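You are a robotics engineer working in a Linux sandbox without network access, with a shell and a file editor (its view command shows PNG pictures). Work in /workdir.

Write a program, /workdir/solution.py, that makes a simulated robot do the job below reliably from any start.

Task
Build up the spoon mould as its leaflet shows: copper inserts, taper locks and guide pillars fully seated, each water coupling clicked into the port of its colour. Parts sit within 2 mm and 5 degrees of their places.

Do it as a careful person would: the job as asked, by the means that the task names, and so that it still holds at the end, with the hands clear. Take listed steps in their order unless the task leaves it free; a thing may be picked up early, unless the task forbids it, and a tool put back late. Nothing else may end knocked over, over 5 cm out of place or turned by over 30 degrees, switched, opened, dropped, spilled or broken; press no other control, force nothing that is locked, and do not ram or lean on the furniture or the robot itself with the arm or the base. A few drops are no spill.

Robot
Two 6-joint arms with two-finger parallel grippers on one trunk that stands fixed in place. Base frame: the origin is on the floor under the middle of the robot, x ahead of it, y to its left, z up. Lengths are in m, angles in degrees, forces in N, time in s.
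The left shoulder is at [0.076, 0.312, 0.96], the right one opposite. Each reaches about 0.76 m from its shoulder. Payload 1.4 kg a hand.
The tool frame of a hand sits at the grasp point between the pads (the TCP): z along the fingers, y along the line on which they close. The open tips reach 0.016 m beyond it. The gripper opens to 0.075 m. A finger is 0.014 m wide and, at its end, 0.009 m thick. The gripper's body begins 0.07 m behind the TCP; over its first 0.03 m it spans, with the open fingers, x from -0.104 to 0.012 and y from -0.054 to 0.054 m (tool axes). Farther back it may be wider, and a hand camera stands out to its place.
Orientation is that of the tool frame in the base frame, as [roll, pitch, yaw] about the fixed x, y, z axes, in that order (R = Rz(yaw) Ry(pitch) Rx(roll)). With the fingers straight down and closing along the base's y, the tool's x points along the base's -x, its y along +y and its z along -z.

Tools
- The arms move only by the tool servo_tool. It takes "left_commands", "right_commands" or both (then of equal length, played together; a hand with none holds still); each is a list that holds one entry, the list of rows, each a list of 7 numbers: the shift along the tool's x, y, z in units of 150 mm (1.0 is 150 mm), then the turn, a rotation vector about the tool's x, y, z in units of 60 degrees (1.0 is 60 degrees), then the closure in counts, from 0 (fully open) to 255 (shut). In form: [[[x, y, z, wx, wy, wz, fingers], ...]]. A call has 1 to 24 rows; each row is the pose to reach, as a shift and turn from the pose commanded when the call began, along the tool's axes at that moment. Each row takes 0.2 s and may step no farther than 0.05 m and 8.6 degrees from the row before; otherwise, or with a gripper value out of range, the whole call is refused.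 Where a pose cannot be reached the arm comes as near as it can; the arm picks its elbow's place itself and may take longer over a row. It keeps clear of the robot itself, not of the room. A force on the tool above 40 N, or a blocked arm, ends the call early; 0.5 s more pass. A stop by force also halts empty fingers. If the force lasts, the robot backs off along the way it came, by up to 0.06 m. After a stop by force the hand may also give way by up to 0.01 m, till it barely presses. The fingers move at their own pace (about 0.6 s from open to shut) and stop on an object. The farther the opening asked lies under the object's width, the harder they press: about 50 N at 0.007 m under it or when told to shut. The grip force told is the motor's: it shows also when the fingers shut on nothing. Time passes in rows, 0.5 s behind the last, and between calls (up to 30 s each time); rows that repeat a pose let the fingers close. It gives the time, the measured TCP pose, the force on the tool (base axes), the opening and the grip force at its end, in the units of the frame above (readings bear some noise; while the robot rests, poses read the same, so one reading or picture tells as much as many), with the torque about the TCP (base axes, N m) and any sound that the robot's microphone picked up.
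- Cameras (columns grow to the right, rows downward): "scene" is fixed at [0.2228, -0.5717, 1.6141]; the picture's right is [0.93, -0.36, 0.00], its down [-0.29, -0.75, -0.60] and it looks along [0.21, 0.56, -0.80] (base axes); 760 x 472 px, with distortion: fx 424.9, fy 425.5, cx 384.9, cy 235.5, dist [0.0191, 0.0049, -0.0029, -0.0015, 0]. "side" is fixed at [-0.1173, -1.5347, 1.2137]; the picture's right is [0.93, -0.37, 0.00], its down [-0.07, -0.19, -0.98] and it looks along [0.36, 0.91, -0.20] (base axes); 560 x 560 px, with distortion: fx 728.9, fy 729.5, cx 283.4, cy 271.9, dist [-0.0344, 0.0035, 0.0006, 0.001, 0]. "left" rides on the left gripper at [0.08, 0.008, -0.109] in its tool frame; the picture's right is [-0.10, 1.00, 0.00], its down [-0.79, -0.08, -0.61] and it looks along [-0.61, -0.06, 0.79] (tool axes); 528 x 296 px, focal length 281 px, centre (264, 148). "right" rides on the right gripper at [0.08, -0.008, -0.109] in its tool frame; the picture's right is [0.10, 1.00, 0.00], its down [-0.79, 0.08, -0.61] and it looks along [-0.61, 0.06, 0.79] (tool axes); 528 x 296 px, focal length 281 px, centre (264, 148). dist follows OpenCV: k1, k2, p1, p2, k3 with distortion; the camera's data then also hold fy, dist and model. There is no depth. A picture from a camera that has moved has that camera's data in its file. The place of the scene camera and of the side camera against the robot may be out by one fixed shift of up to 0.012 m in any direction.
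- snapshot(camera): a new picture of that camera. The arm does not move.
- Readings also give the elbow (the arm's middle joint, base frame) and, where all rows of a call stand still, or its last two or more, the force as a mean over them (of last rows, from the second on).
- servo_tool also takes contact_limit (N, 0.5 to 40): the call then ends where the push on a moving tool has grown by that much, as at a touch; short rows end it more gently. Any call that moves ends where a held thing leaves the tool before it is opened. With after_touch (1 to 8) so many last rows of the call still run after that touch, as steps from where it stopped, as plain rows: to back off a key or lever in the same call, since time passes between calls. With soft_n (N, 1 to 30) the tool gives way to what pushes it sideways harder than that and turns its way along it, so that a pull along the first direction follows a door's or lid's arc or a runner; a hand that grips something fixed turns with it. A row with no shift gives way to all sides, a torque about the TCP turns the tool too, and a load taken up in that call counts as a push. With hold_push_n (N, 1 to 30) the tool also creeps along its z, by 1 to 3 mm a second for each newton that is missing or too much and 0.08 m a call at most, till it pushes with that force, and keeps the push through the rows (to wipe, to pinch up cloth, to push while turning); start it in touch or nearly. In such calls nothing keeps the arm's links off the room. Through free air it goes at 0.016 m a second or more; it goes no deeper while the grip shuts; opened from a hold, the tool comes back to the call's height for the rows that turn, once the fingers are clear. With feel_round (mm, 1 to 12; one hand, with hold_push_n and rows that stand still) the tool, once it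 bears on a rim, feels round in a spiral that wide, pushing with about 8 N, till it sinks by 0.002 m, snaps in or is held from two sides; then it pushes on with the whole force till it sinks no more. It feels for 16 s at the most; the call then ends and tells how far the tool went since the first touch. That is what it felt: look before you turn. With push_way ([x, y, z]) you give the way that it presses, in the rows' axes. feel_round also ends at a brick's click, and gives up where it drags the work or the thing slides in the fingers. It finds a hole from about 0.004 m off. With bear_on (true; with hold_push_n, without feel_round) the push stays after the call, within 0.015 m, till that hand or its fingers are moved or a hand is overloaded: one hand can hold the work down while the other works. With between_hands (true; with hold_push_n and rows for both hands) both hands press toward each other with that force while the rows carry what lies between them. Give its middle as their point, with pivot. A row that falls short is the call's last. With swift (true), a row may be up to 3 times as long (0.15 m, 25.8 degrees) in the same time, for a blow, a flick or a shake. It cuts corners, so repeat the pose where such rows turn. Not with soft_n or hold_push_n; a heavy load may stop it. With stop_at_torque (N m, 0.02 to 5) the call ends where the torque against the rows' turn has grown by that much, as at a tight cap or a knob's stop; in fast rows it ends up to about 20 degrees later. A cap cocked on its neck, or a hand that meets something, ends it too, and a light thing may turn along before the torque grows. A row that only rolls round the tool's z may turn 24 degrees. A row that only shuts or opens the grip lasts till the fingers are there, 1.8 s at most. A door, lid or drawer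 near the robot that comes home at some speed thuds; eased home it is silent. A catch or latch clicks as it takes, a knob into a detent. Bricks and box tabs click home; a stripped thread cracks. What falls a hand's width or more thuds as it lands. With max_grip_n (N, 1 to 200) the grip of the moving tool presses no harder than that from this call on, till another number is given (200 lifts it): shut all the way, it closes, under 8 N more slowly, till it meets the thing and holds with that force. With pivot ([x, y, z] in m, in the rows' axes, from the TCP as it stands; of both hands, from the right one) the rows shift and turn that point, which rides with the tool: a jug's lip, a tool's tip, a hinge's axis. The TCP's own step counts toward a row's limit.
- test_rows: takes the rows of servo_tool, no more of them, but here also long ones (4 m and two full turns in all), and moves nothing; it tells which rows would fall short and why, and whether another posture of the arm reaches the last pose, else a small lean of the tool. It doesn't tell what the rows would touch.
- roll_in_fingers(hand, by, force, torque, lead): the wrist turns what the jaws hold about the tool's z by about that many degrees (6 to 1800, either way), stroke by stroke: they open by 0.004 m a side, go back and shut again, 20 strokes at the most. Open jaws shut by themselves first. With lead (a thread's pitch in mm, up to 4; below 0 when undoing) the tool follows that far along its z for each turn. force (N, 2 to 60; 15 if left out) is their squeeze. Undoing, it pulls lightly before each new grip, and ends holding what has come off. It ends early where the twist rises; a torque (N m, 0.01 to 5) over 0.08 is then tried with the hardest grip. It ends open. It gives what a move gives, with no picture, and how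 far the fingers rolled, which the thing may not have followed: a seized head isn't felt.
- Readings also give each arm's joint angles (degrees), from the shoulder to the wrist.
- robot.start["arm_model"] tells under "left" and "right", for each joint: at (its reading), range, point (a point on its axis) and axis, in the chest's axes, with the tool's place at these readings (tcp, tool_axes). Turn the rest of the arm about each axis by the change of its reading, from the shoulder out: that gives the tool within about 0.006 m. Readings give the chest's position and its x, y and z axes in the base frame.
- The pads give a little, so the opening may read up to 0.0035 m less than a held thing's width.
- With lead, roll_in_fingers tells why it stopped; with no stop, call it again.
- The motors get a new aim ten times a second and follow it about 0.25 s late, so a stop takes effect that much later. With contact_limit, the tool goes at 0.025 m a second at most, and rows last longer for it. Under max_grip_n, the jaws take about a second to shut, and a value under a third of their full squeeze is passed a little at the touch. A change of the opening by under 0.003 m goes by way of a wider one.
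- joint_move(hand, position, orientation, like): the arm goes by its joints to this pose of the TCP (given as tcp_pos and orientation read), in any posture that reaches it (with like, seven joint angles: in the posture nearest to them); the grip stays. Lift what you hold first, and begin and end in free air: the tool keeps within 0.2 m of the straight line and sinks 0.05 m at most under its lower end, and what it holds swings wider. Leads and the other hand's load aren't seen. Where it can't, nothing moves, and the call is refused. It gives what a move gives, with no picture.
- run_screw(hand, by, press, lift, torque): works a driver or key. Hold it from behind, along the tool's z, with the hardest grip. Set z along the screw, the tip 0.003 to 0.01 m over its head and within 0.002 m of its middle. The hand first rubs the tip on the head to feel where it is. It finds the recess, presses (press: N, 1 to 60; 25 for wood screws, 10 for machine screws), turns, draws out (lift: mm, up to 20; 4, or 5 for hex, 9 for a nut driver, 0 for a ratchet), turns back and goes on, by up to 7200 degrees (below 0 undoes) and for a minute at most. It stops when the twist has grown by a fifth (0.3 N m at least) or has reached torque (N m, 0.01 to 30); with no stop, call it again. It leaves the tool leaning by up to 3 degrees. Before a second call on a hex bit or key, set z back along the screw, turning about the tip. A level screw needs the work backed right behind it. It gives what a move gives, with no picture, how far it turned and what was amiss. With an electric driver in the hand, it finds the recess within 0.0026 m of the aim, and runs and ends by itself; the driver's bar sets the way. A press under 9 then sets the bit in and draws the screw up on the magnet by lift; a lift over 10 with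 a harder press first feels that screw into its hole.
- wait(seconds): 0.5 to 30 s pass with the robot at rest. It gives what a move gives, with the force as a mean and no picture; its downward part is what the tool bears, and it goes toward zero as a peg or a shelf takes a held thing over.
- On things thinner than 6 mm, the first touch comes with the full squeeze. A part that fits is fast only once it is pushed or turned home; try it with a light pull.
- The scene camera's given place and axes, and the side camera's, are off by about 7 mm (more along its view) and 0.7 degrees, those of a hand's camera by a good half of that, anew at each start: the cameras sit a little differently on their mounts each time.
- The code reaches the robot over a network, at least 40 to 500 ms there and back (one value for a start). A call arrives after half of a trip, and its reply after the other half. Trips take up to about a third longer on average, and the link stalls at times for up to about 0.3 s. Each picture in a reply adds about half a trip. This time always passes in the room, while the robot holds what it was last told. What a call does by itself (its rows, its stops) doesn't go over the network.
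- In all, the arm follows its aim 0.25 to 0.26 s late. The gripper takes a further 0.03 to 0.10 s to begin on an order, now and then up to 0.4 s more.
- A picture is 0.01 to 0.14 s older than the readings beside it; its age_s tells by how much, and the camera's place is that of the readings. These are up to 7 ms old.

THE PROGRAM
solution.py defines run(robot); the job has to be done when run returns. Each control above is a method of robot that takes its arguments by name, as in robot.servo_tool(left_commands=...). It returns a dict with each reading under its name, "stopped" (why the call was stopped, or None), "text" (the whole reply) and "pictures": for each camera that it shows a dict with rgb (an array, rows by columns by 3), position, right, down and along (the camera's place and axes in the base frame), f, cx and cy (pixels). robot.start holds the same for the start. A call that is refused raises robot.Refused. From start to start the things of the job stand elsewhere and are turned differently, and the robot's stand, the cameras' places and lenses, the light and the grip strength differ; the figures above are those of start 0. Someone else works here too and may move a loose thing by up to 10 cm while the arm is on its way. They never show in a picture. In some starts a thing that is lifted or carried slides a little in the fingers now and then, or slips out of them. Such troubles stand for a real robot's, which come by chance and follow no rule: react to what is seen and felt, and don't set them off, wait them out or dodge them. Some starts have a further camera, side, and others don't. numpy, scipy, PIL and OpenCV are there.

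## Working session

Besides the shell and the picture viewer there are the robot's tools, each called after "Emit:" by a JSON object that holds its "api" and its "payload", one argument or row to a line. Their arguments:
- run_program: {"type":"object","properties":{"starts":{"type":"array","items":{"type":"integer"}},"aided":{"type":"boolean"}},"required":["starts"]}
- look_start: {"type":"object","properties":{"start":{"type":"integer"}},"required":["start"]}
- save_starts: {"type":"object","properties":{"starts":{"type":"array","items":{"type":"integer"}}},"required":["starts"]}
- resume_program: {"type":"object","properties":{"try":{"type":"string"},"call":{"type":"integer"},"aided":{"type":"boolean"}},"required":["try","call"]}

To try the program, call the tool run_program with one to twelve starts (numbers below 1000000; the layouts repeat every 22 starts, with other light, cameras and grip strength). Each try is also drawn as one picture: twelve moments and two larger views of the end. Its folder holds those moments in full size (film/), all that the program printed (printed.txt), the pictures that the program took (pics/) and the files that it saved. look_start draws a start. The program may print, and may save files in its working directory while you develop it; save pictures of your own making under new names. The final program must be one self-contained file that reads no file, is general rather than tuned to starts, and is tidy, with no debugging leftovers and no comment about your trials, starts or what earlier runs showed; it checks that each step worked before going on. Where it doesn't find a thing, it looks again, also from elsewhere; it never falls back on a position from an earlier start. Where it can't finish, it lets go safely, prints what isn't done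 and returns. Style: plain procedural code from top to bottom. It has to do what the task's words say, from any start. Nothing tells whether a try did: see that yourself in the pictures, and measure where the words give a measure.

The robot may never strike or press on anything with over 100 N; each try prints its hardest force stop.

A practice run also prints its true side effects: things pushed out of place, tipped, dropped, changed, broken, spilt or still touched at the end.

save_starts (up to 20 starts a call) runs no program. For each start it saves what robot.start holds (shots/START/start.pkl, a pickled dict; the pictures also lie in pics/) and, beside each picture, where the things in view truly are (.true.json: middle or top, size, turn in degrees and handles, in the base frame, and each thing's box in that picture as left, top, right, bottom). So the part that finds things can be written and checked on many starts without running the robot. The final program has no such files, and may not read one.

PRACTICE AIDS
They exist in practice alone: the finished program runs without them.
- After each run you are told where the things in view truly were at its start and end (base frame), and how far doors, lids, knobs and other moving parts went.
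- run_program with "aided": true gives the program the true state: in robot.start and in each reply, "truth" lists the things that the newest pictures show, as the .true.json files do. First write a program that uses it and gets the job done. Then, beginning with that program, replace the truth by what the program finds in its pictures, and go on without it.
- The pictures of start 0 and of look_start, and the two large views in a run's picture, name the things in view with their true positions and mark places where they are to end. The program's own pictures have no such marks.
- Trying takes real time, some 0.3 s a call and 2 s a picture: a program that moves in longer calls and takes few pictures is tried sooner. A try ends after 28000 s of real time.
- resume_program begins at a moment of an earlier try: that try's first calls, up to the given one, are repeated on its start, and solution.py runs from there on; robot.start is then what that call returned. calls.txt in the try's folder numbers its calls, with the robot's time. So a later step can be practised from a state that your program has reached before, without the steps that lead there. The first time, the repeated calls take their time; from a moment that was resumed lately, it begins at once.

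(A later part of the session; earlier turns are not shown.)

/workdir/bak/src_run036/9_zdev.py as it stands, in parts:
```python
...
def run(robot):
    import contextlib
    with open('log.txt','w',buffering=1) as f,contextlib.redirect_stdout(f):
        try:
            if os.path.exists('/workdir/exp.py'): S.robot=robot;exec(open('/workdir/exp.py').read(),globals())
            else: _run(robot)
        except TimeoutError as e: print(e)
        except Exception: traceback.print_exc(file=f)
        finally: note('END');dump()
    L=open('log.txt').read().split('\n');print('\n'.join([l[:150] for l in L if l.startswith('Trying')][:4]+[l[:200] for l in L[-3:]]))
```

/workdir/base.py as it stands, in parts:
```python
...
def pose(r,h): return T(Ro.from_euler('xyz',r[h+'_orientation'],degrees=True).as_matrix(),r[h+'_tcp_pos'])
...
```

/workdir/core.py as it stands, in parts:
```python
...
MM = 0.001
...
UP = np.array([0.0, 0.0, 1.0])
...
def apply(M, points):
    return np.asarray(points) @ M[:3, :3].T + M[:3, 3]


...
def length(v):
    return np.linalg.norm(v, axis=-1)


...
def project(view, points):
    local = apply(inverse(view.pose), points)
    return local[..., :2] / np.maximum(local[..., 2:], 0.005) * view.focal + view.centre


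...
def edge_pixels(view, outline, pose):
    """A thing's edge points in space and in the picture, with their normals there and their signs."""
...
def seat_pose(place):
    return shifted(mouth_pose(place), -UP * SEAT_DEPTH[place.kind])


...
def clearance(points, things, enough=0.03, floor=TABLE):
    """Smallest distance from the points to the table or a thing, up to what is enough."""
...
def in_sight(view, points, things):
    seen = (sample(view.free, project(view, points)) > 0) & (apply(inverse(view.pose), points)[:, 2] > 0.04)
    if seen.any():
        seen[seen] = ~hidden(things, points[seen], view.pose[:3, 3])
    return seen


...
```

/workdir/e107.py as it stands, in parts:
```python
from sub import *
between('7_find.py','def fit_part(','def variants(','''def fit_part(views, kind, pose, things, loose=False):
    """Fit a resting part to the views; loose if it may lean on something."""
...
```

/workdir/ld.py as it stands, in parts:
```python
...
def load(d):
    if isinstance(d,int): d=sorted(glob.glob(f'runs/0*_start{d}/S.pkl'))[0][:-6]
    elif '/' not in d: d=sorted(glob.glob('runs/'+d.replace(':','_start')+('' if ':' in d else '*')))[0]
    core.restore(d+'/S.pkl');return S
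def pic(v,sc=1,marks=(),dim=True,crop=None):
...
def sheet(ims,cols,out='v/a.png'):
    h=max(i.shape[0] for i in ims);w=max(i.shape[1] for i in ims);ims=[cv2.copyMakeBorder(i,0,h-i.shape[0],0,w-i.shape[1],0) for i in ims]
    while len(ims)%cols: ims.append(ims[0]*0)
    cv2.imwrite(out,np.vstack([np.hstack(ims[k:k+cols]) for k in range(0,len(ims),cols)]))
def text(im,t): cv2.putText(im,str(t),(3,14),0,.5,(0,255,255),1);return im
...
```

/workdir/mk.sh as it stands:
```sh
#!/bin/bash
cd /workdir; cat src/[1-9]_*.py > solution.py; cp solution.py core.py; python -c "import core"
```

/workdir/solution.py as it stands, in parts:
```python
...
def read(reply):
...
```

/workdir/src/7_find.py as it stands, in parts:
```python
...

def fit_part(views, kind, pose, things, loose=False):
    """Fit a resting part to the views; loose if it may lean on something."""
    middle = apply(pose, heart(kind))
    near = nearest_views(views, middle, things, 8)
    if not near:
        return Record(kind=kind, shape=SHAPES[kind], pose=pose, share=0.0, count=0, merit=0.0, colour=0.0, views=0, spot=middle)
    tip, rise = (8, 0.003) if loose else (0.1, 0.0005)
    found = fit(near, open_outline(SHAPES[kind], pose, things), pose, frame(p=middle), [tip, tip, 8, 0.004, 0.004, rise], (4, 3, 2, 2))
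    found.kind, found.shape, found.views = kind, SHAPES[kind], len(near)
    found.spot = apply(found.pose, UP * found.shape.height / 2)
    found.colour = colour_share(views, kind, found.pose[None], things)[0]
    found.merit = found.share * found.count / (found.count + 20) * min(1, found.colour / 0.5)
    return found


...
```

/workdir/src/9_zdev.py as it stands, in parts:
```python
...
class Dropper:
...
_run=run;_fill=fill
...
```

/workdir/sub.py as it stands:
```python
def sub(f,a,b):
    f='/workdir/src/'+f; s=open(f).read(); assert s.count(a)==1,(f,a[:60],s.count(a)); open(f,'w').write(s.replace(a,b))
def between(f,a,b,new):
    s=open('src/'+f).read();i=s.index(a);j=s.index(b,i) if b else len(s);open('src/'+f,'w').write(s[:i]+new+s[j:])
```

```bash
cd /workdir && cat src/9_work.py
```

```text
# ---------------------------------------------------------------- taking and seating a part

def see_held(arm, views):
    """Fits of the held part: as it sat in the fingers, and as it sits if it has slid."""
    part, hand = arm.held, tool_pose(arm)
    axes, pose = hand @ frame(p=GRIP_POINT), hand @ part.in_hand
    outline = open_outline(part.shape, pose, [block(np.eye(4), *box) for box in (PLATE, MANIFOLD)])
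    moves = move_grid(axes, 0, 0, 0, span(0.002, 0.002), 0, span(0.002, 0.002))
    steady = search(views, outline, pose, moves, axes, [0.4, 0.4 * len(views) ** 2, 0.4, 0.0015, 0.001, 0.0015], 2)
    moves = move_grid(axes, 0, span(36, 4), 0, span(0.018, 0.002), 0, span(0.018, 0.002))
    slid = search(views, outline, pose, moves, axes, [1, 3, 1, 0.003, 0.001, 0.003], 3)
    note('   held', *[x for f in (steady, slid) for x in (round(f.share, 2), f.count, untwist(inverse(axes) @ f.pose @ inverse(pose) @ axes) * np.repeat([57.3, 1000], 3))]); mark(views, part, steady.pose) #DEV
    steady.slid, slid.slid = False, True
    return slid if slid.share > steady.share + 0.15 and slid.count > 0.6 * steady.count else steady


def see_loose(part, views):
    """Correct a resting part's pose by new views of it. False if it is not there."""
    axes, outline = frame(p=apply(part.pose, heart(part.kind))), open_outline(part.shape, part.pose, scenery(part))
    tip, turns = 2 if part.fallen else 0.1, span(8, 4) if part.kind == 'insert' or part.fallen else 0
    spread = [tip, tip, 2, 0.0015, 0.0015, 0.0007 if views[0].placed else 0.0015]
    steady = fit(views, outline, part.pose, axes, spread, (6, 4, 3, 2, 2))
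    moved = search(views, outline, part.pose, move_grid(axes, 0, 0, turns, span(0.006, 0.002), span(0.006, 0.002), 0), axes, spread, 3)
    found = moved if moved.share > max(0.7, steady.share + 0.15) and moved.count > 30 else steady
    shown = colours_at(views, apply(found.pose, part.shape.points * [0.7, 0.7, 1]), scenery(part))
    colour = (shown == COLOURS[part.kind][0]).sum() / max((shown != UNSEEN).sum(), 1)
    note('   loose', round(steady.share, 2), round(moved.share, 2), found.count, round(colour, 2), (found.pose - part.pose)[:3, 3] / MM, [bool(v.placed) for v in views]); mark(views, part, found.pose) #DEV
    plain = COLOURS[part.kind][0] == STEEL or not colours_at(views, apply(found.pose, heart(part.kind))[None], scenery(part)).any()
    there = found.share > 0.55 and found.count > 15 and (colour > 0.1 or plain and found.share > 0.65 - 0.1 * (part.kind not in COUPLINGS))
    part.pose = found.pose if there else part.pose
    return there


def see_in_place(part, place, views):
    """How far a part stands above its seat, or None if it is not seen in its place."""
    depth, seat = SEAT_DEPTH[part.kind], seat_pose(place)
    whole = open_outline(part.shape, seat, scenery(part))
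    moves = move_grid(seat, 0, 0, 0, 0, 0, np.arange(-0.001, depth + 0.003, 0.001))
    tip = 1.5 if part.kind == 'insert' else 0.3
    found = search(views, lambda eye: whole(eye)[whole(eye)[:, 2] > depth / MM - 0.1], seat, moves, seat, [tip, tip, 0.3, 0.0003, 0.0003, 0.003], 3)
    rise = (apply(found.pose, part.shape.points) - apply(seat, part.shape.points))[:, 2].mean()
    note('   in place', round(found.share, 2), found.count, 'rise', round(rise / MM, 1), 'lean', round(lean(found.pose), 1), (found.pose - seat)[:2, 3] / MM, [bool(v.placed) for v in views]); mark(views, part, found.pose) #DEV
    if found.share < 0.6 or found.count < 15 or length((found.pose - seat)[:2, 3]) > 0.003:
        return None
    part.pose, part.fallen = found.pose, False
    return rise


def grip_pose(move):
    return skewed(move.part.pose @ move.hold, move.skew)


def opening_for(move):
    """How wide the fingers come to a part: with as much room to it as to what stands beside it."""
    hand, things, least = grip_pose(move), scenery(move.part), skewed_width(move.width, move.skew)
    widths = np.minimum(least + np.arange(0.020, 0.005, -0.002), 0.075)
    return max(widths, key=lambda width: min((width - least) / 2, clearance(apply(hand, fingers_at(width)), things, floor=-1)))


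def standoff(arm, hand, part):
    """A pose of the open hand straight above its grip, clear of the part and of its neighbours."""
    points, things = hand_points(0.075 * (1 - arm.closure / 255)), scenery(part)
    least = max(0.035, apply(part.pose, part.shape.points)[:, 2].max() - apply(hand, fingers_at(0))[:, 2].min() + 0.012)
    for height in least + np.arange(4) * 0.01:
        above = shifted(hand, UP * height)
        if clearance(apply(above, points), things) > 0.01 or joints_for(arm, shifted(above, UP * 0.01)) is None:
            break
    return above


def line_up(arm, start, way, back):
    """Bring the pads to where these joint angles put them, each joint backing off and coming in along its way."""
    bias, rates = np.zeros(6), point_rates(arm, start, GRIP_POINT)
    for tolerance in np.linspace(1.2, 3, 5) * MM:
        follow(arm, [start + bias - way * back * share for share in (0.7, 1, 0.6, 0.3, 0)], learning=0)
        miss = rates @ (arm.q - start)
        note('   lined', miss / MM, arm.q - start, way) #DEV
        if length(miss * [1, 1, 0.7]) < tolerance:
            break
        bias -= 0.8 * np.linalg.pinv(rates) @ miss


def close_in(arm, hand, above):
    """Line the open fingers up over a part, and sink them round it with every joint going on the way it came.

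    Where they come to rest off their mark, they go up again and allow for that.
    """
    start, path, target = reach(arm, above), straight(arm, above, hand), apply(hand, GRIP_POINT)
    sinking = np.sign(np.where(np.abs(path[-1] - start) > 0.2, path[-1] - start, start - arm.q) + 1e-9)
    way, allowance = np.r_[sinking[0], 1, sinking[2:]], np.zeros(6)
    for tolerance in np.array([2.2, 2.6, 3.2, 4.5]) * MM:
        line_up(arm, start, way, BACK_OFF + np.abs(path[0] - start) * 0.8)
        lead, expected = arm.aim - start + drag(arm, sinking) - drag(arm, way), path[-1] + arm.q - start
        drive(arm, [q + lead + allowance * (i + 1) / len(path) for i, q in enumerate(path)] + [path[-1] + lead + allowance])
        note('   sunk', (apply(tool_pose(arm), GRIP_POINT) - target) / MM, arm.q - path[-1]) #DEV
        allowance += 0.7 * (expected - arm.q)
        blocked = apply(tool_pose(arm), GRIP_POINT)[2] - target[2] > 0.008
        creep_down(arm, GRIP_POINT, target[2])
        rest(arm)
        miss = apply(tool_pose(arm), GRIP_POINT) - target
        note('   at grip', miss / MM) #DEV
        if length(miss) < tolerance:
            return
        if blocked and miss[2] > 0.003:
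            break
        follow(arm, path[-2::-1] + [start], learning=0)
    raise RuntimeError('the fingers did not get to the part')


def take(move):
    """Grip a part. False if it is not where it was."""
    arm, part, planned = move.arm, move.part, move.part.pose
    arm.closure = closure_for(opening_for(move))
    travel(arm, standoff(arm, grip_pose(move), part))
    view = placed_view(arm, part)
    if not see_loose(part, [view]) and not part.confirmed:
        lose(part)
        return False
    change = apply(part.pose, heart(part.kind)) - apply(planned, heart(part.kind))
    if not view.placed and length(change) < 0.007:
        arm.fix, part.pose = shifted(arm.fix, -change), shifted(part.pose, -change)
    elif length(change) > 0.004:
        return False
    hand, pads = grip_pose(move), frame(p=GRIP_POINT)
    part.takes, part.confirmed = part.takes + 1, False
    S.failures.append(hand)
    close_in(arm, hand, standoff(arm, hand, part))
    error = untwist(inverse(pads) @ inverse(tool_pose(arm)) @ hand @ pads)
    set_grip(arm, 0)
    note('   shut', arm.width) #DEV
    if not 0.6 * move.width < arm.width < move.width + 0.003 + min(length(move.skew), 24) / 4000:
        raise RuntimeError('the fingers did not close on the part')
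    S.failures.pop()
    part.in_hand = pads @ twist(error * [0, 1, 0, 1, 0, 1]) @ inverse(pads) @ inverse(move.hold)
    arm.held, part.width = part, arm.width
    return True


def rise(arm, height):
    follow(arm, upright_path(arm, arm.q, height) or [arm.q])


def hover(arm, hand, point, height):
    """Bring a point of the hand this far above where it is to go, last by the shoulder alone."""
    q = reach(arm, hand)
    lift = np.array([0, 1, 0, 0, 0, 0]) / point_rates(arm, q, point)[2, 1]
    high = tool_pose(arm, q + lift * (height + 0.03))
    travel(arm, high)
    q = reach(arm, high)
    follow(arm, [q - lift * drop for drop in (0.012, 0.022, 0.03)])


def lower(arm, point, target):
    """Aim a point of the hand with the wrist, and let the shoulder lower it onto the target."""
    drop, start = settle(arm, point, target)[1] - arm.q[1], arm.q.copy()
    follow(arm, [start + [0, x, 0, 0, 0, 0] for x in (0.3 * drop, 0.6 * drop, drop, drop + 0.4, drop + 0.8)], learning=0)


def push(arm, hand, point, forces):
    """Go straight to a pose and push a point of the hand down with one force after another, stirring a little.

    Yields how far the point is still above where it should be.
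    """
    path = straight(arm, tool_pose(arm), hand, 0.005)
    follow(arm, path, learning=0)
    base = arm.aim
    for force in forces:
        force = min(force, most_push(arm, path[-1], point))
        aim = base + give(arm, path[-1], force, point) - give(arm, path[-1])
        stir = [aim + [0, 0, 0, a, b, 0] for a, b in ((0, 2), (2, 0), (0, -2), (-2, 0), (0, 0), (0, 0))]
        drive(arm, [(arm.aim + aim) / 2] + stir)
        short = apply(tool_pose(arm), point) - apply(hand, point)
        note(f'   push {force}', short / MM, S.log[-1][4]) #DEV
        yield short[2] + 0.0004 * force


def relax(arm):
    drive(arm, [(arm.aim + arm.q) / 2, arm.q])


def let_go(arm):
    """Open the fingers, draw back and return a view of the part."""
    part = arm.held
    relax(arm)
    arm.held, part.in_hand = None, None
    set_grip(arm, min(0.075, part.width + 0.011))
    follow(arm, straight(arm, tool_pose(arm), standoff(arm, tool_pose(arm), part)))
    return placed_view(arm, part)


def helper_view(arm, target):
    """A view of the held part from the side, by the other hand's camera."""
    helper, hand = other_arm(arm), tool_pose(arm)
    helper.closure = 0
    M = viewpoint(helper, target, 0.32, 30, heading=bearing(hand[:3, 2] - hand[:3, 0]) + arm.side * 75)
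    if M is None:
        return []
    travel(helper, M)
    view = placed_view(helper)
    park(helper)
    return [view] if view.placed else []


def bring(move, helped):
    """Carry the part over its goal and see how it sits in the fingers. False if that calls for a new plan."""
    arm, part, planned = move.arm, move.part, move.part.in_hand
    hover(arm, move.goal @ inverse(planned), planned[:3, 3], 0.02 if part.kind == 'insert' else 0.015)
    views = [placed_view(arm)]
    note('   hover', (part.pose - move.goal)[:3, 3] / MM, bool(views[0].placed), untwist(inverse(tool_pose(arm)) @ inverse(arm.fix) @ tool_pose(arm)) * np.repeat([57.3, 1000], 3)) #DEV
    found = see_held(arm, views)
    if helped or found.slid or found.share < 0.55:
        found = see_held(arm, views + helper_view(arm, move.goal[:3, 3] + UP * 0.02))
    part.doubts = part.doubts + 1 if found.share < 0.45 else 0
    if part.doubts:
        return part.doubts > 1
    part.pose, part.in_hand = found.pose, inverse(tool_pose(arm)) @ found.pose
    change = untwist(inverse(planned) @ part.in_hand)
    return length(change[:2]) < math.radians(3.5) and length(change[3:]) < 0.006


def set_down(move):
    """Put the held part on the table and let go."""
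    arm, part = move.arm, move.part
    follow(arm, straight(arm, tool_pose(arm), shifted(move.goal, -UP * 0.003) @ inverse(part.in_hand), 0.005), learning=0)
    note('   down', (tool_pose(arm) @ part.in_hand - move.goal)[:3, 3] / MM, lean(tool_pose(arm) @ part.in_hand), lean(move.goal)) #DEV
    creep_down(arm, part.in_hand[:3, 3], move.goal[2, 3])
    note('   down', (tool_pose(arm) @ part.in_hand - move.goal)[:3, 3] / MM) #DEV
    move.goal[:2, 3] = (tool_pose(arm) @ part.in_hand)[:2, 3]
    part.pose, part.fallen = move.goal, lean(move.goal) > 20
    part.takes -= 1
    if not see_loose(part, [let_go(arm)]):
        lose(part)


def free_depth(move):
    """How deep the hand can take the part into its place before it meets something."""
    part, things = move.part, scenery(move.part)
    for depth in np.arange(SEAT_DEPTH[part.kind], move.depth, -0.001):
        hand = shifted(move.goal, -UP * depth) @ inverse(part.in_hand)
        if clearance(apply(hand, fingers_at(part.width + 0.011)), things) > 0.001 and clearance(apply(hand, BODY_POINTS * MM), things) > 0.005:
            return depth
    return move.depth


def seat(move):
    """Put the held part into its place and let go. False if it missed the opening and is still in the fingers."""
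    arm, part, place = move.arm, move.part, move.place
    foot, depth = part.in_hand[:3, 3], free_depth(move)
    aside = [(0, 0), (0, 0), (2, 0), (-2, 0), (0, 2), (0, -2)][place.misses % 6]
    S.settles = [] #DEV
    lower(arm, foot, (place.mouth + [*aside, 0]) * MM)
    note('   settle', S.settles, 'down', apply(tool_pose(arm), foot) / MM - place.mouth, 'lean', round(lean(tool_pose(arm) @ part.in_hand), 1), 'depth', round(depth / MM)) #DEV
    first = min(depth, 0.008)
    S.heard = ''
    entered = any(short < max(first - 0.0035, 0.0015) for short in push(arm, shifted(move.goal, -UP * first) @ inverse(part.in_hand), foot, (2, 5, 9)))
    if not entered:
        place.misses += 1
        rise(arm, 0.03)
        return False
    if depth > first + 0.001:
        coupling = part.kind in COUPLINGS
        forces = (8, 13, 19, 26) if coupling else (3, 7)
        for short in push(arm, shifted(move.goal, -UP * depth) @ inverse(part.in_hand), foot, forces):
            if 'snap' in S.heard if coupling else short < 0.0015:
                break
    relax(arm)
    if depth > 0.004 and 'snap' not in S.heard:
        view = placed_view(arm)
        found = see_held(arm, [view])
        note('   inside', found.pose[:3, 3] / MM - place.mouth, bool(view.placed)) #DEV
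        if view.placed and found.share > 0.55 and found.pose[2, 3] > move.goal[2, 3] - 0.001:
            place.misses += 1
            rise(arm, 0.03)
            return False
    part.pose = shifted(move.goal, -UP * depth)
    check_seat(part, place, let_go(arm))
    return True


def check_seat(part, place, view):
    """See whether a part is home, and press it home if it is not."""
    coupling = part.kind in COUPLINGS
    for force in (10, 18, 28, 0):
        views = [view] if view and view.placed else []
        level = views and abs(bearing([length((view.pose - part.pose)[:2, 3]), view.pose[2, 3] - 0.02])) < 38
        height = see_in_place(part, place, views) if level else None
        for swing in (-20, 30):
            if height is None or height > 0.0012:
                views += look_at(place.mouth * MM + UP * 0.01, 0.2, 28, [swing], part)
                height = see_in_place(part, place, views) if views else None
        if height is None:
            lose(part)
            return
        silent = coupling and 'snap' not in S.heard
        if silent and force == 10:
            check_ends(part)
        if part.fallen:
            return
        if height < 0.0015 and not (silent and force):
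            part.seated, place.part = True, part
            return
        view = press(part, force) if force else None


def press(part, force):
    """Press on a part's top with the shut fingertips. Returns a view of it afterwards, or None if it is out of reach."""
    top, field = apply(part.pose, UP * part.shape.height), distance_field(bodies(part), S.field)
    tip = np.array([0.005, 0.0, 0.016])
    tilts, headings = (x.ravel() for x in np.meshgrid(range(0, 66, 5), range(0, 360, 15)))
    hands = np.array([frame(hand_axes(heading, tilt), top) @ frame(p=-tip) for tilt, heading in zip(tilts, headings)])
    costs = np.array([strain(arm, shifted(hands, -UP * 0.004), 0, field) + np.abs(tilts - 15) / 20 for arm in S.arms])
    if costs.min() == math.inf:
        return None
    arm, hand = S.arms[costs.min(1).argmin()], hands[costs.min(0).argmin()]
    arm.closure = 255
    hover(arm, hand, tip, 0.015)
    placed_view(arm, part)
    lower(arm, tip, top)
    list(push(arm, shifted(hand, -UP * 0.004), tip, (force / 2, force)))
    relax(arm)
    rise(arm, 0.02)
    arm.closure = closure_for(0.05)
    follow(arm, straight(arm, tool_pose(arm), standoff(arm, hand, part)))
    return placed_view(arm, part)


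def recover():
    """After a stop or a slip: bring the aims back to the arms, open empty hands and lift them clear."""
    for arm in S.arms:
        if arm.aim is None:
            read(S.robot.wait(seconds=1))
        if arm.held is not None and not holding(arm):
            arm.held.pose = tool_pose(arm) @ arm.held.in_hand
            lose(arm.held)
            arm.held = None
        if arm.aim is None:
            joint_move(arm, np.clip(arm.reading, JOINT_LOW, JOINT_HIGH))
        if arm.held is None and tool_pose(arm)[2, 3] < 0.1:
            set_grip(arm, min(0.075, arm.width + 0.012))
        if tool_pose(arm)[2, 3] < 0.1:
            rise(arm, 0.04)


def carry_out(move):
    arm, part = move.arm, move.part
    note('MOVE', part.kind, part.pose[:2, 3] / MM, '->', move.goal[:2, 3] / MM, arm.name, round(move.cost, 1), move.note) #DEV
    if (arm.held or take(move)) and bring(move, move.place is not None and move.place.misses > 0):
        seat(move) if move.place else set_down(move)


def held_parts():
    return [arm.held for arm in S.arms if arm.held]


def attempt(step, *arguments):
    """Do a step, after getting clear if the last one went wrong. Returns what it returns, or None if it goes wrong."""
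    try:
        if S.trouble:
            recover()
        S.trouble = False
        return step(*arguments)
    except (RuntimeError, S.robot.Refused) as trouble:
        print('Trying again:', trouble)
        S.trouble = True
        return None


def recover_parts(place):
    """Find the parts that are lost; one that was last at the mouth of the place may have gone in."""
    for part in lost_parts():
        if part.kind == place.kind and part.last_spot is not None and length((part.last_spot - place.mouth * MM)[:2]) < 0.02:
            part.pose = mouth_pose(place)
            check_seat(part, place, None)
    if any(not part.searches or part.kind == place.kind for part in lost_parts()):
        search_table([])


def work_on(place):
    """One step towards filling a place. True if it is filled or nothing is left to try."""
    if any(part.doubts == 1 for part in held_parts()):
        empty_hands()
    if not held_parts():
        recover_parts(place)
    move = None if place.part else choose_move(place)
    if move is not None:
        carry_out(move)
    return move is None or place.part is not None


def put_aside(part):
    """One step towards setting a part down on the free table. False if there is no way."""
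    move = best_move(part, None, field_without(part), 2 if part.in_hand is not None else stops_for(part))
    if move.cost < math.inf:
        carry_out(move)
    return move.cost < math.inf


def empty_hands():
    """One step towards setting a held part down. True once the hands are empty."""
    for part in held_parts():
        put_aside(part)
    return not held_parts()


def free_up(part):
    """One step towards getting a part out before the others shut it in. True if that needs no more."""
    if part.pose is None and not part.searches and not held_parts():
        search_table([])
    return part.pose is None or not (part.in_hand is not None or shut_in(part)) or not put_aside(part)


def repeat(step, times, *arguments):
    return any(attempt(step, *arguments) for _ in range(times))


def fill(place):
    repeat(work_on, 16, place)
    repeat(empty_hands, 4)


def inspect():
    """Look the mould over from both sides, and see to any part that is not home."""
    views = [view for y in (0.07, -0.07) for view in look_at(np.array([0, y, 0.01]), 0.26, 30, (-25, 25))]
    for place in [place for place in S.places if place.part]:
        part = place.part
        height = see_in_place(part, place, views)
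        if height is None or height > 0.0015:
            part.seated, place.part, S.heard = False, None, 'snap'
            check_seat(part, place, None)
    return True


def clear_hands():
    for arm in S.arms:
        park(arm)
    return True


def begin(robot):
    S.robot, S.places, S.arms = robot, new_places(), [new_arm('left', 1), new_arm('right', -1)]
    S.parts = [Record(kind=place.kind, shape=SHAPES[place.kind], pose=None, in_hand=None, width=0.0, fallen=False, seated=False,
                      takes=0, doubts=0, searches=0, confirmed=False, last_spot=None) for place in S.places]
    S.heard, S.trouble, S.failures, S.caution = '', False, [], 0.045
    S.leaflet = frame(rot_y(LEAFLET_LEAN), (0.125, -0.04, TABLE))
    S.log, S.views, S.settles, S.clock = [], [], [], 0 #DEV
    read(robot.start)


def get_ready():
    mould = locate_mould()
    if mould is None:
        return False
    S.base = inverse(frame(rot_z(bearing(mould[:3, 0])), [*mould[:2, 3], PLATE_HEIGHT]))
    for arm in S.arms:
        calibrate(arm)
        joint_move(arm, rest_joints(arm))
    views = survey(S.arms[0]) + survey(S.arms[1])
    S.leaflet = find_leaflet(views)
    S.field = distance_field(fixtures())
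    note('leaflet', S.log[-1][1:], 'mould', mould[:3, 3], [len(a.sights) for a in S.arms]) #DEV
    surveyed() #DEV
    attempt(search_table, views)
    S.caution = 0.03
    return True


def run(robot):
    begin(robot)
    if not get_ready():
        print('Not done: the mould was not found.')
        return
    for part in S.parts:
        repeat(free_up, 5, part)
        repeat(empty_hands, 4)
    for _ in range(2):
        for place in S.places:
            if place.part is None:
                fill(place)
        repeat(inspect, 2)
        if all(place.part for place in S.places):
            break
    repeat(clear_hands, 3)
    empty = [place.kind for place in S.places if place.part is None]
    print('Not done: ' + ', '.join(empty) if empty else 'The mould is built up.')
```

```bash
cd /workdir && cat src/9_zdev.py; cat ld.py; cat t33.py; cat t77.py; cat t78.py; cat lg.sh
```

```text
import pickle,glob,json,sys,time,os,traceback
np.set_printoptions(precision=1,suppress=True,linewidth=190,legacy='1.25')
T0=time.time()
import resource
def note(*a): print(*a) if a[0].startswith(' ') else print(*a,f'[t={S.clock:.0f} real={time.time()-T0:.0f} cpu={time.process_time():.0f} m={resource.getrusage(0).ru_maxrss//1024} v={len(S.views)}]')
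def mark(views,part,pose):
    for v in views: v.marks=edge_pixels(v,part.shape.outline,pose)[1]
def keep(view):
    S.views.append(view)
    if len(S.views)>50:
        for v in S.views[:-44]: v.image=v.ridges=v.labels=None
    if time.process_time()>1100 or S.clock>3400: raise TimeoutError('dev limit')
def surveyed():
    dump('S0.pkl')
    if os.path.exists('/workdir/survey_only'): raise TimeoutError('survey only')
def dump(name='S.pkl'):
    vs=[Record(**{k:(cv2.imencode('.jpg',x,[1,97,cv2.IMWRITE_JPEG_SAMPLING_FACTOR,cv2.IMWRITE_JPEG_SAMPLING_FACTOR_444])[1] if k=='rgb' and name=='S.pkl' else cv2.imencode('.png',x)[1] if k=='free' else x) for k,x in vars(v).items() if k not in('image','ridges','labels')}) for v in S.views]
    for p in S.parts: p.shape=None
    pickle.dump({**{k:x for k,x in vars(S).items() if k not in('robot','field')},'views':vs},open(name,'wb'))
    for p in S.parts: p.shape=SHAPES[p.kind]
def revive(v):
    v.image=cv2.GaussianBlur(np.sqrt(v.rgb.astype(np.float32)*255),(0,0),.6);v.ridges=edge_field(v.image,.8,1.3)
    if getattr(getattr(v,'arm',None),'table',None) is not None: label(v)
def restore(f,live=True):
    for k,x in pickle.load(open(f,'rb')).items(): setattr(S,k,x)
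    for p in S.parts: p.shape=SHAPES[p.kind];p.searches=getattr(p,'searches',0)
    for v in S.views:
        if v.rgb.ndim<3: v.rgb=cv2.imdecode(v.rgb,1)
        if v.free.ndim<2 or v.free.shape[1]==1: v.free=cv2.imdecode(v.free,0)
    for v in S.views if live else []: revive(v)
KIND={'cavity insert':'insert','guide pillar':'pillar','thick guide pillar':'thick','taper lock':'lock','blue water coupling':'blue','red water coupling':'red'}
def true_mould():
    M=inverse(S.base)
    if abs(bearing(M[:3,0]))>20: return frame(rot_z(-45),[.443,-.159,.78])
    return frame(None,[round((M[0,3]-.025)/.05)*.05+.025,round(M[1,3]/.05)*.05,.78])
def true_parts(n):
    th={};B=inverse(true_mould())
    for f in glob.glob(f'/workdir/shots/{n%22}/pics/*.true.json'):
        for t in json.load(open(f))['things']:
            if t['name'] in KIND: th[tuple(t['centre'])]=t
    return [Record(kind=KIND[t['name']],shape=SHAPES[KIND[t['name']]],seated=False,in_hand=None,takes=0,last_spot=None,fallen=bool(t['tilt']),tilt=t['tilt'],pose=B@frame(rot_z(t['yaw']),np.array(t['centre'])-[0,0,t['size'][2]/2])) for k,t in sorted(th.items())]
def said(reply):
    S.clock=reply['time_s']
    extra=[l for l in reply['text'].split('\n') if l and not l.startswith(('time_s','left_','right_','chest')) and 'joints allow' not in l and 'stops so far' not in l[:20] or 'stopped in' in l]
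    if extra: print('   SAID',reply['time_s'],' | '.join(extra)[:300])
class Dropper:
    def __init__(s,robot,p):
        s.r=robot;s.p=p;s.left=None;s.part=None;s.count={};s.rng=np.random.default_rng(int(os.getcwd().split('start')[-1].split('_')[0]))
    def __getattr__(s,k): return getattr(s.r,k)
    def servo_tool(s,**kw):
        (key,(rows,)),=kw.items();arm=S.arms[key[0]=='r']
        if arm.held is not s.part and arm.held is not None:
            s.part=arm.held;n=s.count.get(id(s.part),0);s.count[id(s.part)]=n+1
            s.left=(int(s.rng.integers(4,12)) if s.rng.random()<.55 else int(s.rng.integers(12,36))) if s.rng.random()<s.p.get(s.part.kind,0)*(1 if n==0 else .2) else None
        if arm.held is None: s.part=None
        if arm.held is not None and s.left is not None:
            if s.left>=len(rows): s.left-=len(rows)
            else:
                k=s.left;s.left=None;rows=(rows+rows[-1:]*4)[:k+4][:24]
                for i in range(k,len(rows)-1): rows[i]=rows[i][:6]+[closure_for(min(.075,arm.width+.009))]
                rep=s.r.servo_tool(**{key:[rows]});rep=s.r.servo_tool(**{key:[[[0]*6+[255]]]});rep['stopped']='DROP '+arm.held.kind
                return rep
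        return s.r.servo_tool(**kw)
_run=run;_fill=fill
def fill(place):
    if place is S.places[0]: dump('S1.pkl')
    _fill(place)
def run(robot):
    import contextlib
    with open('log.txt','w',buffering=1) as f,contextlib.redirect_stdout(f):
        try:
            if os.path.exists('/workdir/exp.py'): S.robot=robot;exec(open('/workdir/exp.py').read(),globals())
            else: _run(Dropper(robot,eval(open('/workdir/drops').read())) if os.path.exists('/workdir/drops') else robot)
        except TimeoutError as e: print(e)
        except Exception: traceback.print_exc(file=f)
        finally: note('END');dump()
    L=open('log.txt').read().split('\n');print('\n'.join([' / '.join(l.split(': ')[-1][:22] for l in L if l.startswith('Trying'))[:300]]+[l[:200] for l in L[-3:]]))
from core import *
import core
import pickle,glob,json,sys,time
np.set_printoptions(precision=2,suppress=True,linewidth=190)
def load(d):
    if isinstance(d,int): d=sorted(glob.glob(f'runs/0*_start{d}/S.pkl'))[0][:-6]
    elif '/' not in d: d=sorted(glob.glob('runs/'+d.replace(':','_start')+('' if ':' in d else '*')))[0]
    core.restore(d+'/S.pkl');return S
def pic(v,sc=1,marks=(),dim=True,crop=None):
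    im=v.rgb.copy()
    if dim: im[v.free==0]=im[v.free==0]*[.6,.4,.6]
    if crop is not None:
        c,w,h=crop;o=np.round(np.array(c)-np.array([w,h])/2/sc)
        im=cv2.warpAffine(im,np.array([[sc,0,-o[0]*sc+sc/2-.5],[0,sc,-o[1]*sc+sc/2-.5]]),(w,h),flags=cv2.INTER_CUBIC)
    else: im=cv2.resize(im,None,fx=sc,fy=sc,interpolation=cv2.INTER_CUBIC);o=0
    for U,col in marks:
        for u in U:
            if np.abs(u).max()<3000: cv2.circle(im,tuple(np.round(((u-o+.5)*sc-.5)*16).astype(int).tolist()),12,col,-1,cv2.LINE_AA,4)
    return np.ascontiguousarray((im[::-1,::-1] if getattr(v,'arm',None) else im)[:,:,::-1])
def sheet(ims,cols,out='v/a.png'):
    h=max(i.shape[0] for i in ims);w=max(i.shape[1] for i in ims);ims=[cv2.copyMakeBorder(i,0,h-i.shape[0],0,w-i.shape[1],0) for i in ims]
    while len(ims)%cols: ims.append(ims[0]*0)
    cv2.imwrite(out,np.vstack([np.hstack(ims[k:k+cols]) for k in range(0,len(ims),cols)]))
def text(im,t): cv2.putText(im,str(t),(3,14),0,.5,(0,255,255),1);return im
HAVE=[0,1,2,3,5,7,10,11,14,15,18]
def old(n):
    s=pickle.load(open(sorted(glob.glob(f'runs/0*_start{n}/S.pkl'))[0],'rb'))
    S.base=s['first_base'];S.places=new_places();S.log=[];S.arms=s['arms'];S.views=s['views'][1:];S.parts=[]
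    for v in S.views: v.image=cv2.GaussianBlur(np.sqrt(v.rgb.astype(np.float32)*255),(0,0),.6);v.ridges=edge_field(v.image,.8,1.3)
    return true_parts(n)
def rd(d): return sorted(glob.glob('runs/'+d.replace(':','_start')))[0]
def resurvey(d,quiet=False):
    core.restore(rd(d)+'/S0.pkl',False)
    S.views=S.views[:15];S.log=[];S.places=new_places();S.caution=.03
    S.parts=[Record(kind=p.kind,shape=SHAPES[p.kind],pose=None,in_hand=None,width=0.,fallen=False,seated=False,takes=0,last_spot=None,failed=[]) for p in S.places]
    S.leaflet=frame(rot_y(LEAFLET_LEAN),(0.125,-0.04,TABLE))
    for a in S.arms:
        q=a.q;a.__dict__.update(vars(new_arm(a.name,a.side)));calibrate(a);a.q=rest_joints(a);own=[];m=False
        for v in [v for v in S.views if v.arm is a]:
            revive(v);v.free[3:-3,3:-3]=1;own.append(v);m=m or measure_mount(a,own);learn_from(v,(8,) if len(a.sights)<2 else (0,8))
        for v in own:
            if not v.placed: learn_from(v,(0,3))
        a.table=table_colour(own)
        for v in own: label(v)
    S.leaflet=find_leaflet(S.views);S.field=distance_field(fixtures())
    if not quiet: print(d,' '.join(f'{l[1][0]}{l[2]}:{l[3]:.2f}' for l in S.log if l[0]=='sight'),S.log[-1][1:])
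    return S.views
SURV={0:'018:110',1:'017:1',2:'017:2',3:'018:113',4:'019:114',5:'018:115',6:'019:116',7:'018:117',8:'018:118',9:'017:9',10:'018:120',11:'019:121',12:'019:122',13:'018:123',14:'018:124',15:'020:15',16:'020:16',17:'020:17',18:'020:18',19:'020:19',20:'020:20',21:'020:21'}
FALL={(7,'blue'):(104,60,-.025),(7,'pillar'):(178,94,-.030),(11,'blue'):(21,90,-.0305),(13,'blue'):(17,90,-.0305)}
def world(n):
    core.restore(f'v/surv{n}.pkl',False);S.views=[];S.log=[];S.places=new_places();S.failures=[]
    B=S.base
    if n==11: S.base=inverse(frame(None,[.525,0,.78]))
    T=true_parts(n);S.base=B;S.parts=[]
    for place in S.places:
        p=next(p for p in T if p.kind==place.kind);T=[o for o in T if o is not p];S.parts.append(p);p.failed=[];p.width=0
        if p.tilt:
            c=apply(p.pose,[0,0,.011 if p.kind=='blue' else .01]);b=FALL[n,p.kind]
            R=rot_z(b[0])@rot_y(b[1]);p.pose=frame(R,np.r_[c[:2],b[2]]-R[:,2]*p.shape.height/2)
    for a in S.arms: a.q=rest_joints(a);a.held=None;a.fix=np.eye(4)
    S.field=distance_field(fixtures())
from ld import *
import io,contextlib
for n in eval(sys.argv[1]):
    views=resurvey(SURV[n]);core.dump(f'v/surv{n}.pkl');t=time.process_time()
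    cells=open_cells(.003);o=io.StringIO()
    with contextlib.redirect_stdout(o): doubt=take_stock(views,cells[cells[:,2]==TABLE],[])
    T=true_parts(n);out=[]
    for l in o.getvalue().split('\n'):
        if l:
            w=l.split();spot=np.array(l.split('[')[1].split(']')[0].split(),float)/1000
            e=min([length((p.pose[:2,3]-spot[:2])) for p in T if p.kind==w[1]])
            out.append(f"{w[1][:3]}{'F'*(w[2]!='fallen=False')} {w[4]}/{w[6]}"+(f' ERR{e*1000:.0f}' if e>.003 else ''))
    print('   ',', '.join(out),'lost',[p.kind for p in lost_parts()],f'{time.process_time()-t:.0f}s')
from ld import *
S=load('036:197');S.field=distance_field(fixtures())
for a in S.arms: a.fix=np.eye(4);a.q=rest_joints(a)
V=S.views
p=[p for p in S.parts if p.kind=='pillar' and not p.seated][0]
t=time.process_time();m=best_move(p,S.places[10],field_without(p),3);print(m.cost,getattr(m,'note',0),time.process_time()-t)
ins=[p for p in S.parts if p.kind=='insert' and not p.seated][0];ins.pose=None
cells=open_cells(.003);near=cells[length(cells[:,:2]-[-.03,-.05])<.125]
keep_=[(o,o.pose) for o in S.parts if o.kind!='insert']
for o,_ in keep_: o.pose=frame(p=[1,1,0])
t=time.process_time();d=take_stock(V[31:35],near);print(time.process_time()-t)
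f=examine(V[31:39],d[0],cells);print(time.process_time()-t);claim(f)
m=best_move(ins,S.places[3],field_without(ins),3);print(m.cost,getattr(m,'note',0),time.process_time()-t)
for o,P in keep_: o.pose=P
p.pose=None;near=cells[length(cells[:,:2]-[.085,-.1])<.2]
t=time.process_time();d=take_stock(V[69:71],near);print(time.process_time()-t)
f=examine(V[69:73],d[0],cells);print(time.process_time()-t)
from ld import *
ims=[]
for run,vs,P in (('036:197',(69,71,72),frame(rot_z(-92)@rot_y(94.5),[.1463,-.140,-.0268])),('036:195',(53,55,56),None)):
    S=load(run)
    if P is None:
        V=S.views[53:57];cells=open_cells(.003)
        for o in S.parts:
            if o.kind in('pillar','thick'): o.pose=None
        P=find_parts(V,['pillar'],True,1,cells[length(cells[:,:2]-[-.14,-.24])<.05])[0].pose
    sh=SHAPES['pillar']
    for i in vs:
        v=S.views[i];c=project(v,apply(P,UP*.038)[None])[0];px=edge_pixels(v,sh.outline,P)[1]
        ims.append(text(pic(v,3,[(px[::2],(0,0,255))],dim=False,crop=(c,500,400)),i))
sheet(ims,3)
#!/bin/bash
# lg.sh RUN:START [grep -v pattern]
grep -v "${2:-push\|at grip\|shut\|hover\|settle\|SAID\|inside\|loose\|held\|in place\|lined\|sunk\|down}" runs/${1/:/_start}/log.txt | sed 's/real=[0-9]* //; s/ m=[0-9]*//; s/  */ /g' | cut -c1-${W:-140}
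```

```bash
cd /workdir && cat > t79.py <<'E'
from ld import *
# measure the real top profile of standing pillars from close side views
ims=[]
for run in ('036:188','036:196'):
    S=load(run)
    for part in [p for p in S.parts if p.kind in('pillar','thick')]:
        c=[(length(v.pose[:3,3]-apply(part.pose,UP*.07)),i) for i,v in enumerate(S.views) if getattr(v,'placed',None) and i>len(S.views)-9 and in_sight(v,apply(part.pose,UP*.07)[None],[])[0]]
        if not c: continue
        v=S.views[min(c)[1]];P=seat_pose([pl for pl in S.places if pl.part is part][0])
        px=edge_pixels(v,part.shape.outline,P)[1]
        ims.append(text(pic(v,6,[(px,(0,0,255))],dim=False,crop=(project(v,apply(P,UP*.062)[None])[0],300,420)),f'{part.kind} {min(c)[0]:.2f}'))
sheet(ims[:8],4)
E
python t79.py
```

```text
(no output)
```

View /workdir/v/a.png

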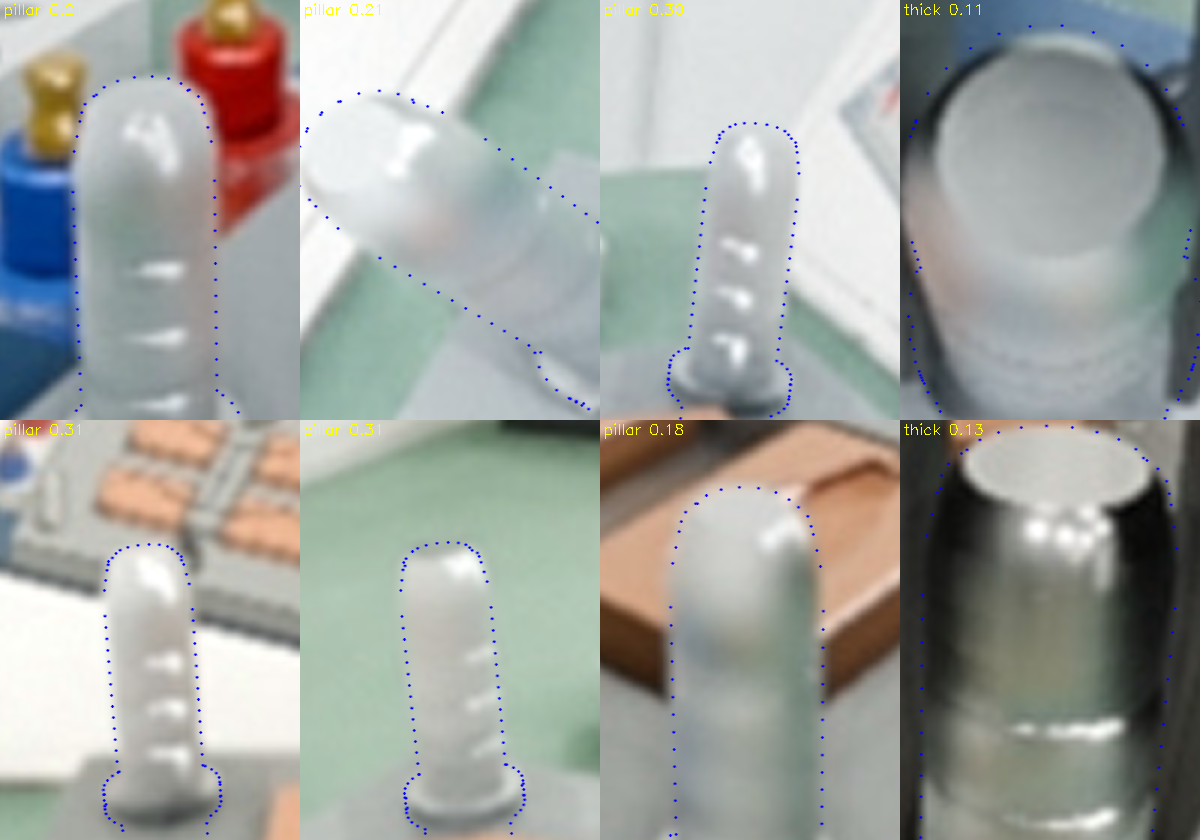

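```bash
cd /workdir && cat > e108.py <<'E'
from sub import *
sub('7_find.py','''def fit_part(views, kind, pose, things, loose=False):''','''def grounding(found, things):
    """1 for a part that rests on something, less the more it floats or is sunk; it may be sunk in an open place."""
    gap = clearance(apply(found.pose, found.shape.points), things)
    in_place = any(not place.part and length((found.spot - place.mouth * MM)[:2]) < 0.03 for place in S.places)
    return 1 - np.clip(((gap if in_place else abs(gap)) - 0.002) / 0.015, 0, 0.4)


def fit_part(views, kind, pose, things, loose=False):''')
sub('7_find.py','''* min(1, found.colour / 0.5)
''','''* min(1, found.colour / 0.5) * grounding(found, things)
''')
E
python e108.py && ./mk.sh && python t77.py
```

```text
59.478898291669864 (1, (0, -40.0, 64, 0), [-48, 0], 55.5, 4.0) 12.246082721
   stock insert fallen=False merit 0.42 views 3 colour 0.61 at [-19.74  31.81  22.33] lean 0 [0.42, 0.39]
   stock insert fallen=False merit 0.41 views 4 colour 0.67 at [ 14.94 -47.7   22.29] lean 0 [0.41, 0.39]
   stock insert fallen=True merit 0.87 views 4 colour 0.85 at [-25.89 -50.83  10.8 ] lean 20 [0.87, 0.77, 0.71, 0.63]
40.370114374
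   examine insert merit 0.89 views 7 colour 0.87 at [-25.92 -50.87  10.85] lean 20 [0.89, 0.78, 0.74, 0.64]
69.54074500499999
   claim insert merit 0.89 at [-25.92 -50.87  10.85] lean 20 [0.89, 0.78, 0.74, 0.64]
3.953136072086286 (0, (180, 40.0, 24.3, 0), [0, 0], 3.4, 0.5) 70.442604967
   stock pillar fallen=True merit 0.53 views 2 colour 0.80 at [ 147.11 -178.35  -33.11] lean 84 [0.53, 0.46]
   stock pillar fallen=True merit 0.43 views 1 colour 0.77 at [  -6.56 -206.14   -2.91] lean 93 [0.43, 0.27]
17.339458582999995
   examine pillar merit 0.59 views 3 colour 0.87 at [ 144.89 -177.92  -29.65] lean 94 [0.59, 0.52]
27.756621113999998
```

```bash
cd /workdir && python - <<'E'
import re
s=open('src/9_zdev.py').read()
a=s.index('class Dropper:');b=s.index('_run=run;')
s=s[:a]+s[b:]
s=s.replace("_run(Dropper(robot,eval(open('/workdir/drops').read())) if os.path.exists('/workdir/drops') else robot)","_run(robot)")
open('src/9_zdev.py','w').write(s)
E
./mk.sh; grep -n "Dropper\|drops" solution.py; python chk.py; for d in runs/036_start*; do echo $d $(tail -1 $d/log.txt); done; sed -i 's/take_stock(views,cells\[cells\[:,2\]==TABLE\],\[\])/take_stock(views,cells[cells[:,2]==TABLE])/' t33.py; python - <<'E'
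s=open('/workdir/t33.py').read()
s=s.replace("        if l:\n","        if l.startswith('   stock'):\n")
open('/workdir/t33.py','w').write(s)
s=open('/workdir/ld.py').read()
s=s.replace("takes=0,last_spot=None,failed=[]) for p in S.places]","takes=0,last_spot=None,searches=0,doubts=0,confirmed=False) for p in S.places]")
open('/workdir/ld.py','w').write(s)
E
(python t33.py "[0,7,11]" > v/o1.txt 2>&1 &  python t33.py "[13,15,18]" > v/o2.txt 2>&1; wait); cat v/o1.txt v/o2.txt | cut -c1-330
```

```text
unused local eye finger_outline
unused local k true_parts
unused local None run
unused {'true_parts', 'restore', 'sys'}
runs/036_start188 END [t=787 real=988 cpu=158 m=486 v=78]
runs/036_start193 END [t=848 real=1080 cpu=142 m=483 v=80]
runs/036_start195 END [t=1143 real=1279 cpu=193 m=486 v=84]
runs/036_start196 END [t=845 real=1069 cpu=180 m=485 v=81]
runs/036_start197 END [t=1149 real=1466 cpu=410 m=487 v=88]
runs/036_start216 END [t=1160 real=1252 cpu=172 m=482 v=76]
018:110 l8:0.91 l8:0.92 l0:0.97 l0:0.98 l0:0.92 l0:0.95 l0:0.88 l0:0.87 r8:0.97 r8:0.97 r0:0.97 r0:0.96 r0:0.91 r0:0.93 r0:0.92 (array([-3.  ,  0.14, -0.09]), 168)
    ins 0.89/5, ins 0.83/4, ins 0.82/6, ins 0.80/8, loc 0.89/7, loc 0.66/2, red 0.74/8, blu 0.76/8, pil 0.80/5, thi 0.73/4, pil 0.66/4, pil 0.64/4 lost [] 15s
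Traceback (most recent call last):
  File "/workdir/t33.py", line 4, in <module>
    views=resurvey(SURV[n]);core.dump(f'v/surv{n}.pkl');t=time.process_time()
  File "/workdir/ld.py", line 33, in resurvey
    core.restore(rd(d)+'/S0.pkl',False)
    ~~~~~~~~~~~~^^^^^^^^^^^^^^^^^^^^^^^
  File "/workdir/core.py", line 2225, in restore
    for k,x in pickle.load(open(f,'rb')).items(): setattr(S,k,x)
                           ~~~~^^^^^^^^
FileNotFoundError: [Errno 2] No such file or directory: 'runs/018_start117/S0.pkl'
018:123 l8:0.95 l8:0.99 l0:0.99 l0:0.99 l0:0.98 l0:0.99 l0:0.95 l0:0.92 r8:0.97 r8:0.96 r0:0.98 r0:0.98 r0:0.96 r0:0.93 r0:0.91 (array([0.  , 0.16, 0.  ]), 207)
    ins 0.89/4, ins 0.87/5, ins 0.84/2, ins 0.75/3, loc 0.91/6, loc 0.87/8, red 0.74/2, pil 0.79/5, pil 0.77/6, thi 0.70/2, pil 0.69/3, bluF 0.79/6 lost ['blue'] 26s
020:15 l8:0.96 l8:0.97 l0:0.94 l0:0.94 l0:0.96 l0:0.93 l0:0.93 l0:0.93 r8:0.96 r8:0.99 r0:0.93 r0:0.94 r0:0.90 r0:0.92 (array([1.  , 0.16, 0.  ]), 166)
    ins 0.90/6, ins 0.88/7, ins 0.86/5, ins 0.81/4, loc 0.88/8, loc 0.80/6, red 0.80/8, blu 0.84/8, pil 0.86/8, pil 0.81/8, thi 0.77/4, pil 0.76/8 lost [] 16s
020:18 l8:0.96 l8:0.98 l0:0.99 l0:0.98 l0:0.99 l0:0.98 l0:0.93 l0:0.88 r8:0.98 r8:0.97 r0:0.98 r0:0.97 r0:0.92 r0:0.93 r0:0.87 (array([-1.  ,  0.15,  0.  ]), 174)
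    ins 0.90/4, ins 0.86/5, ins 0.86/6, ins 0.85/6, loc 0.92/4, loc 0.88/5, red 0.76/8, blu 0.62/2, pil 0.84/8, pil 0.82/8, thi 0.74/3, pil 0.69/3, bluF 0.47/2 ERR11 lost ['blue'] 48s
```

```bash
cd /workdir && cp -r src bak/src_run037 && df -h . | tail -1 && du -sh runs
```

```text
/dev/vda        252G  3.5G   78G   5% /
1.8G	runs
```

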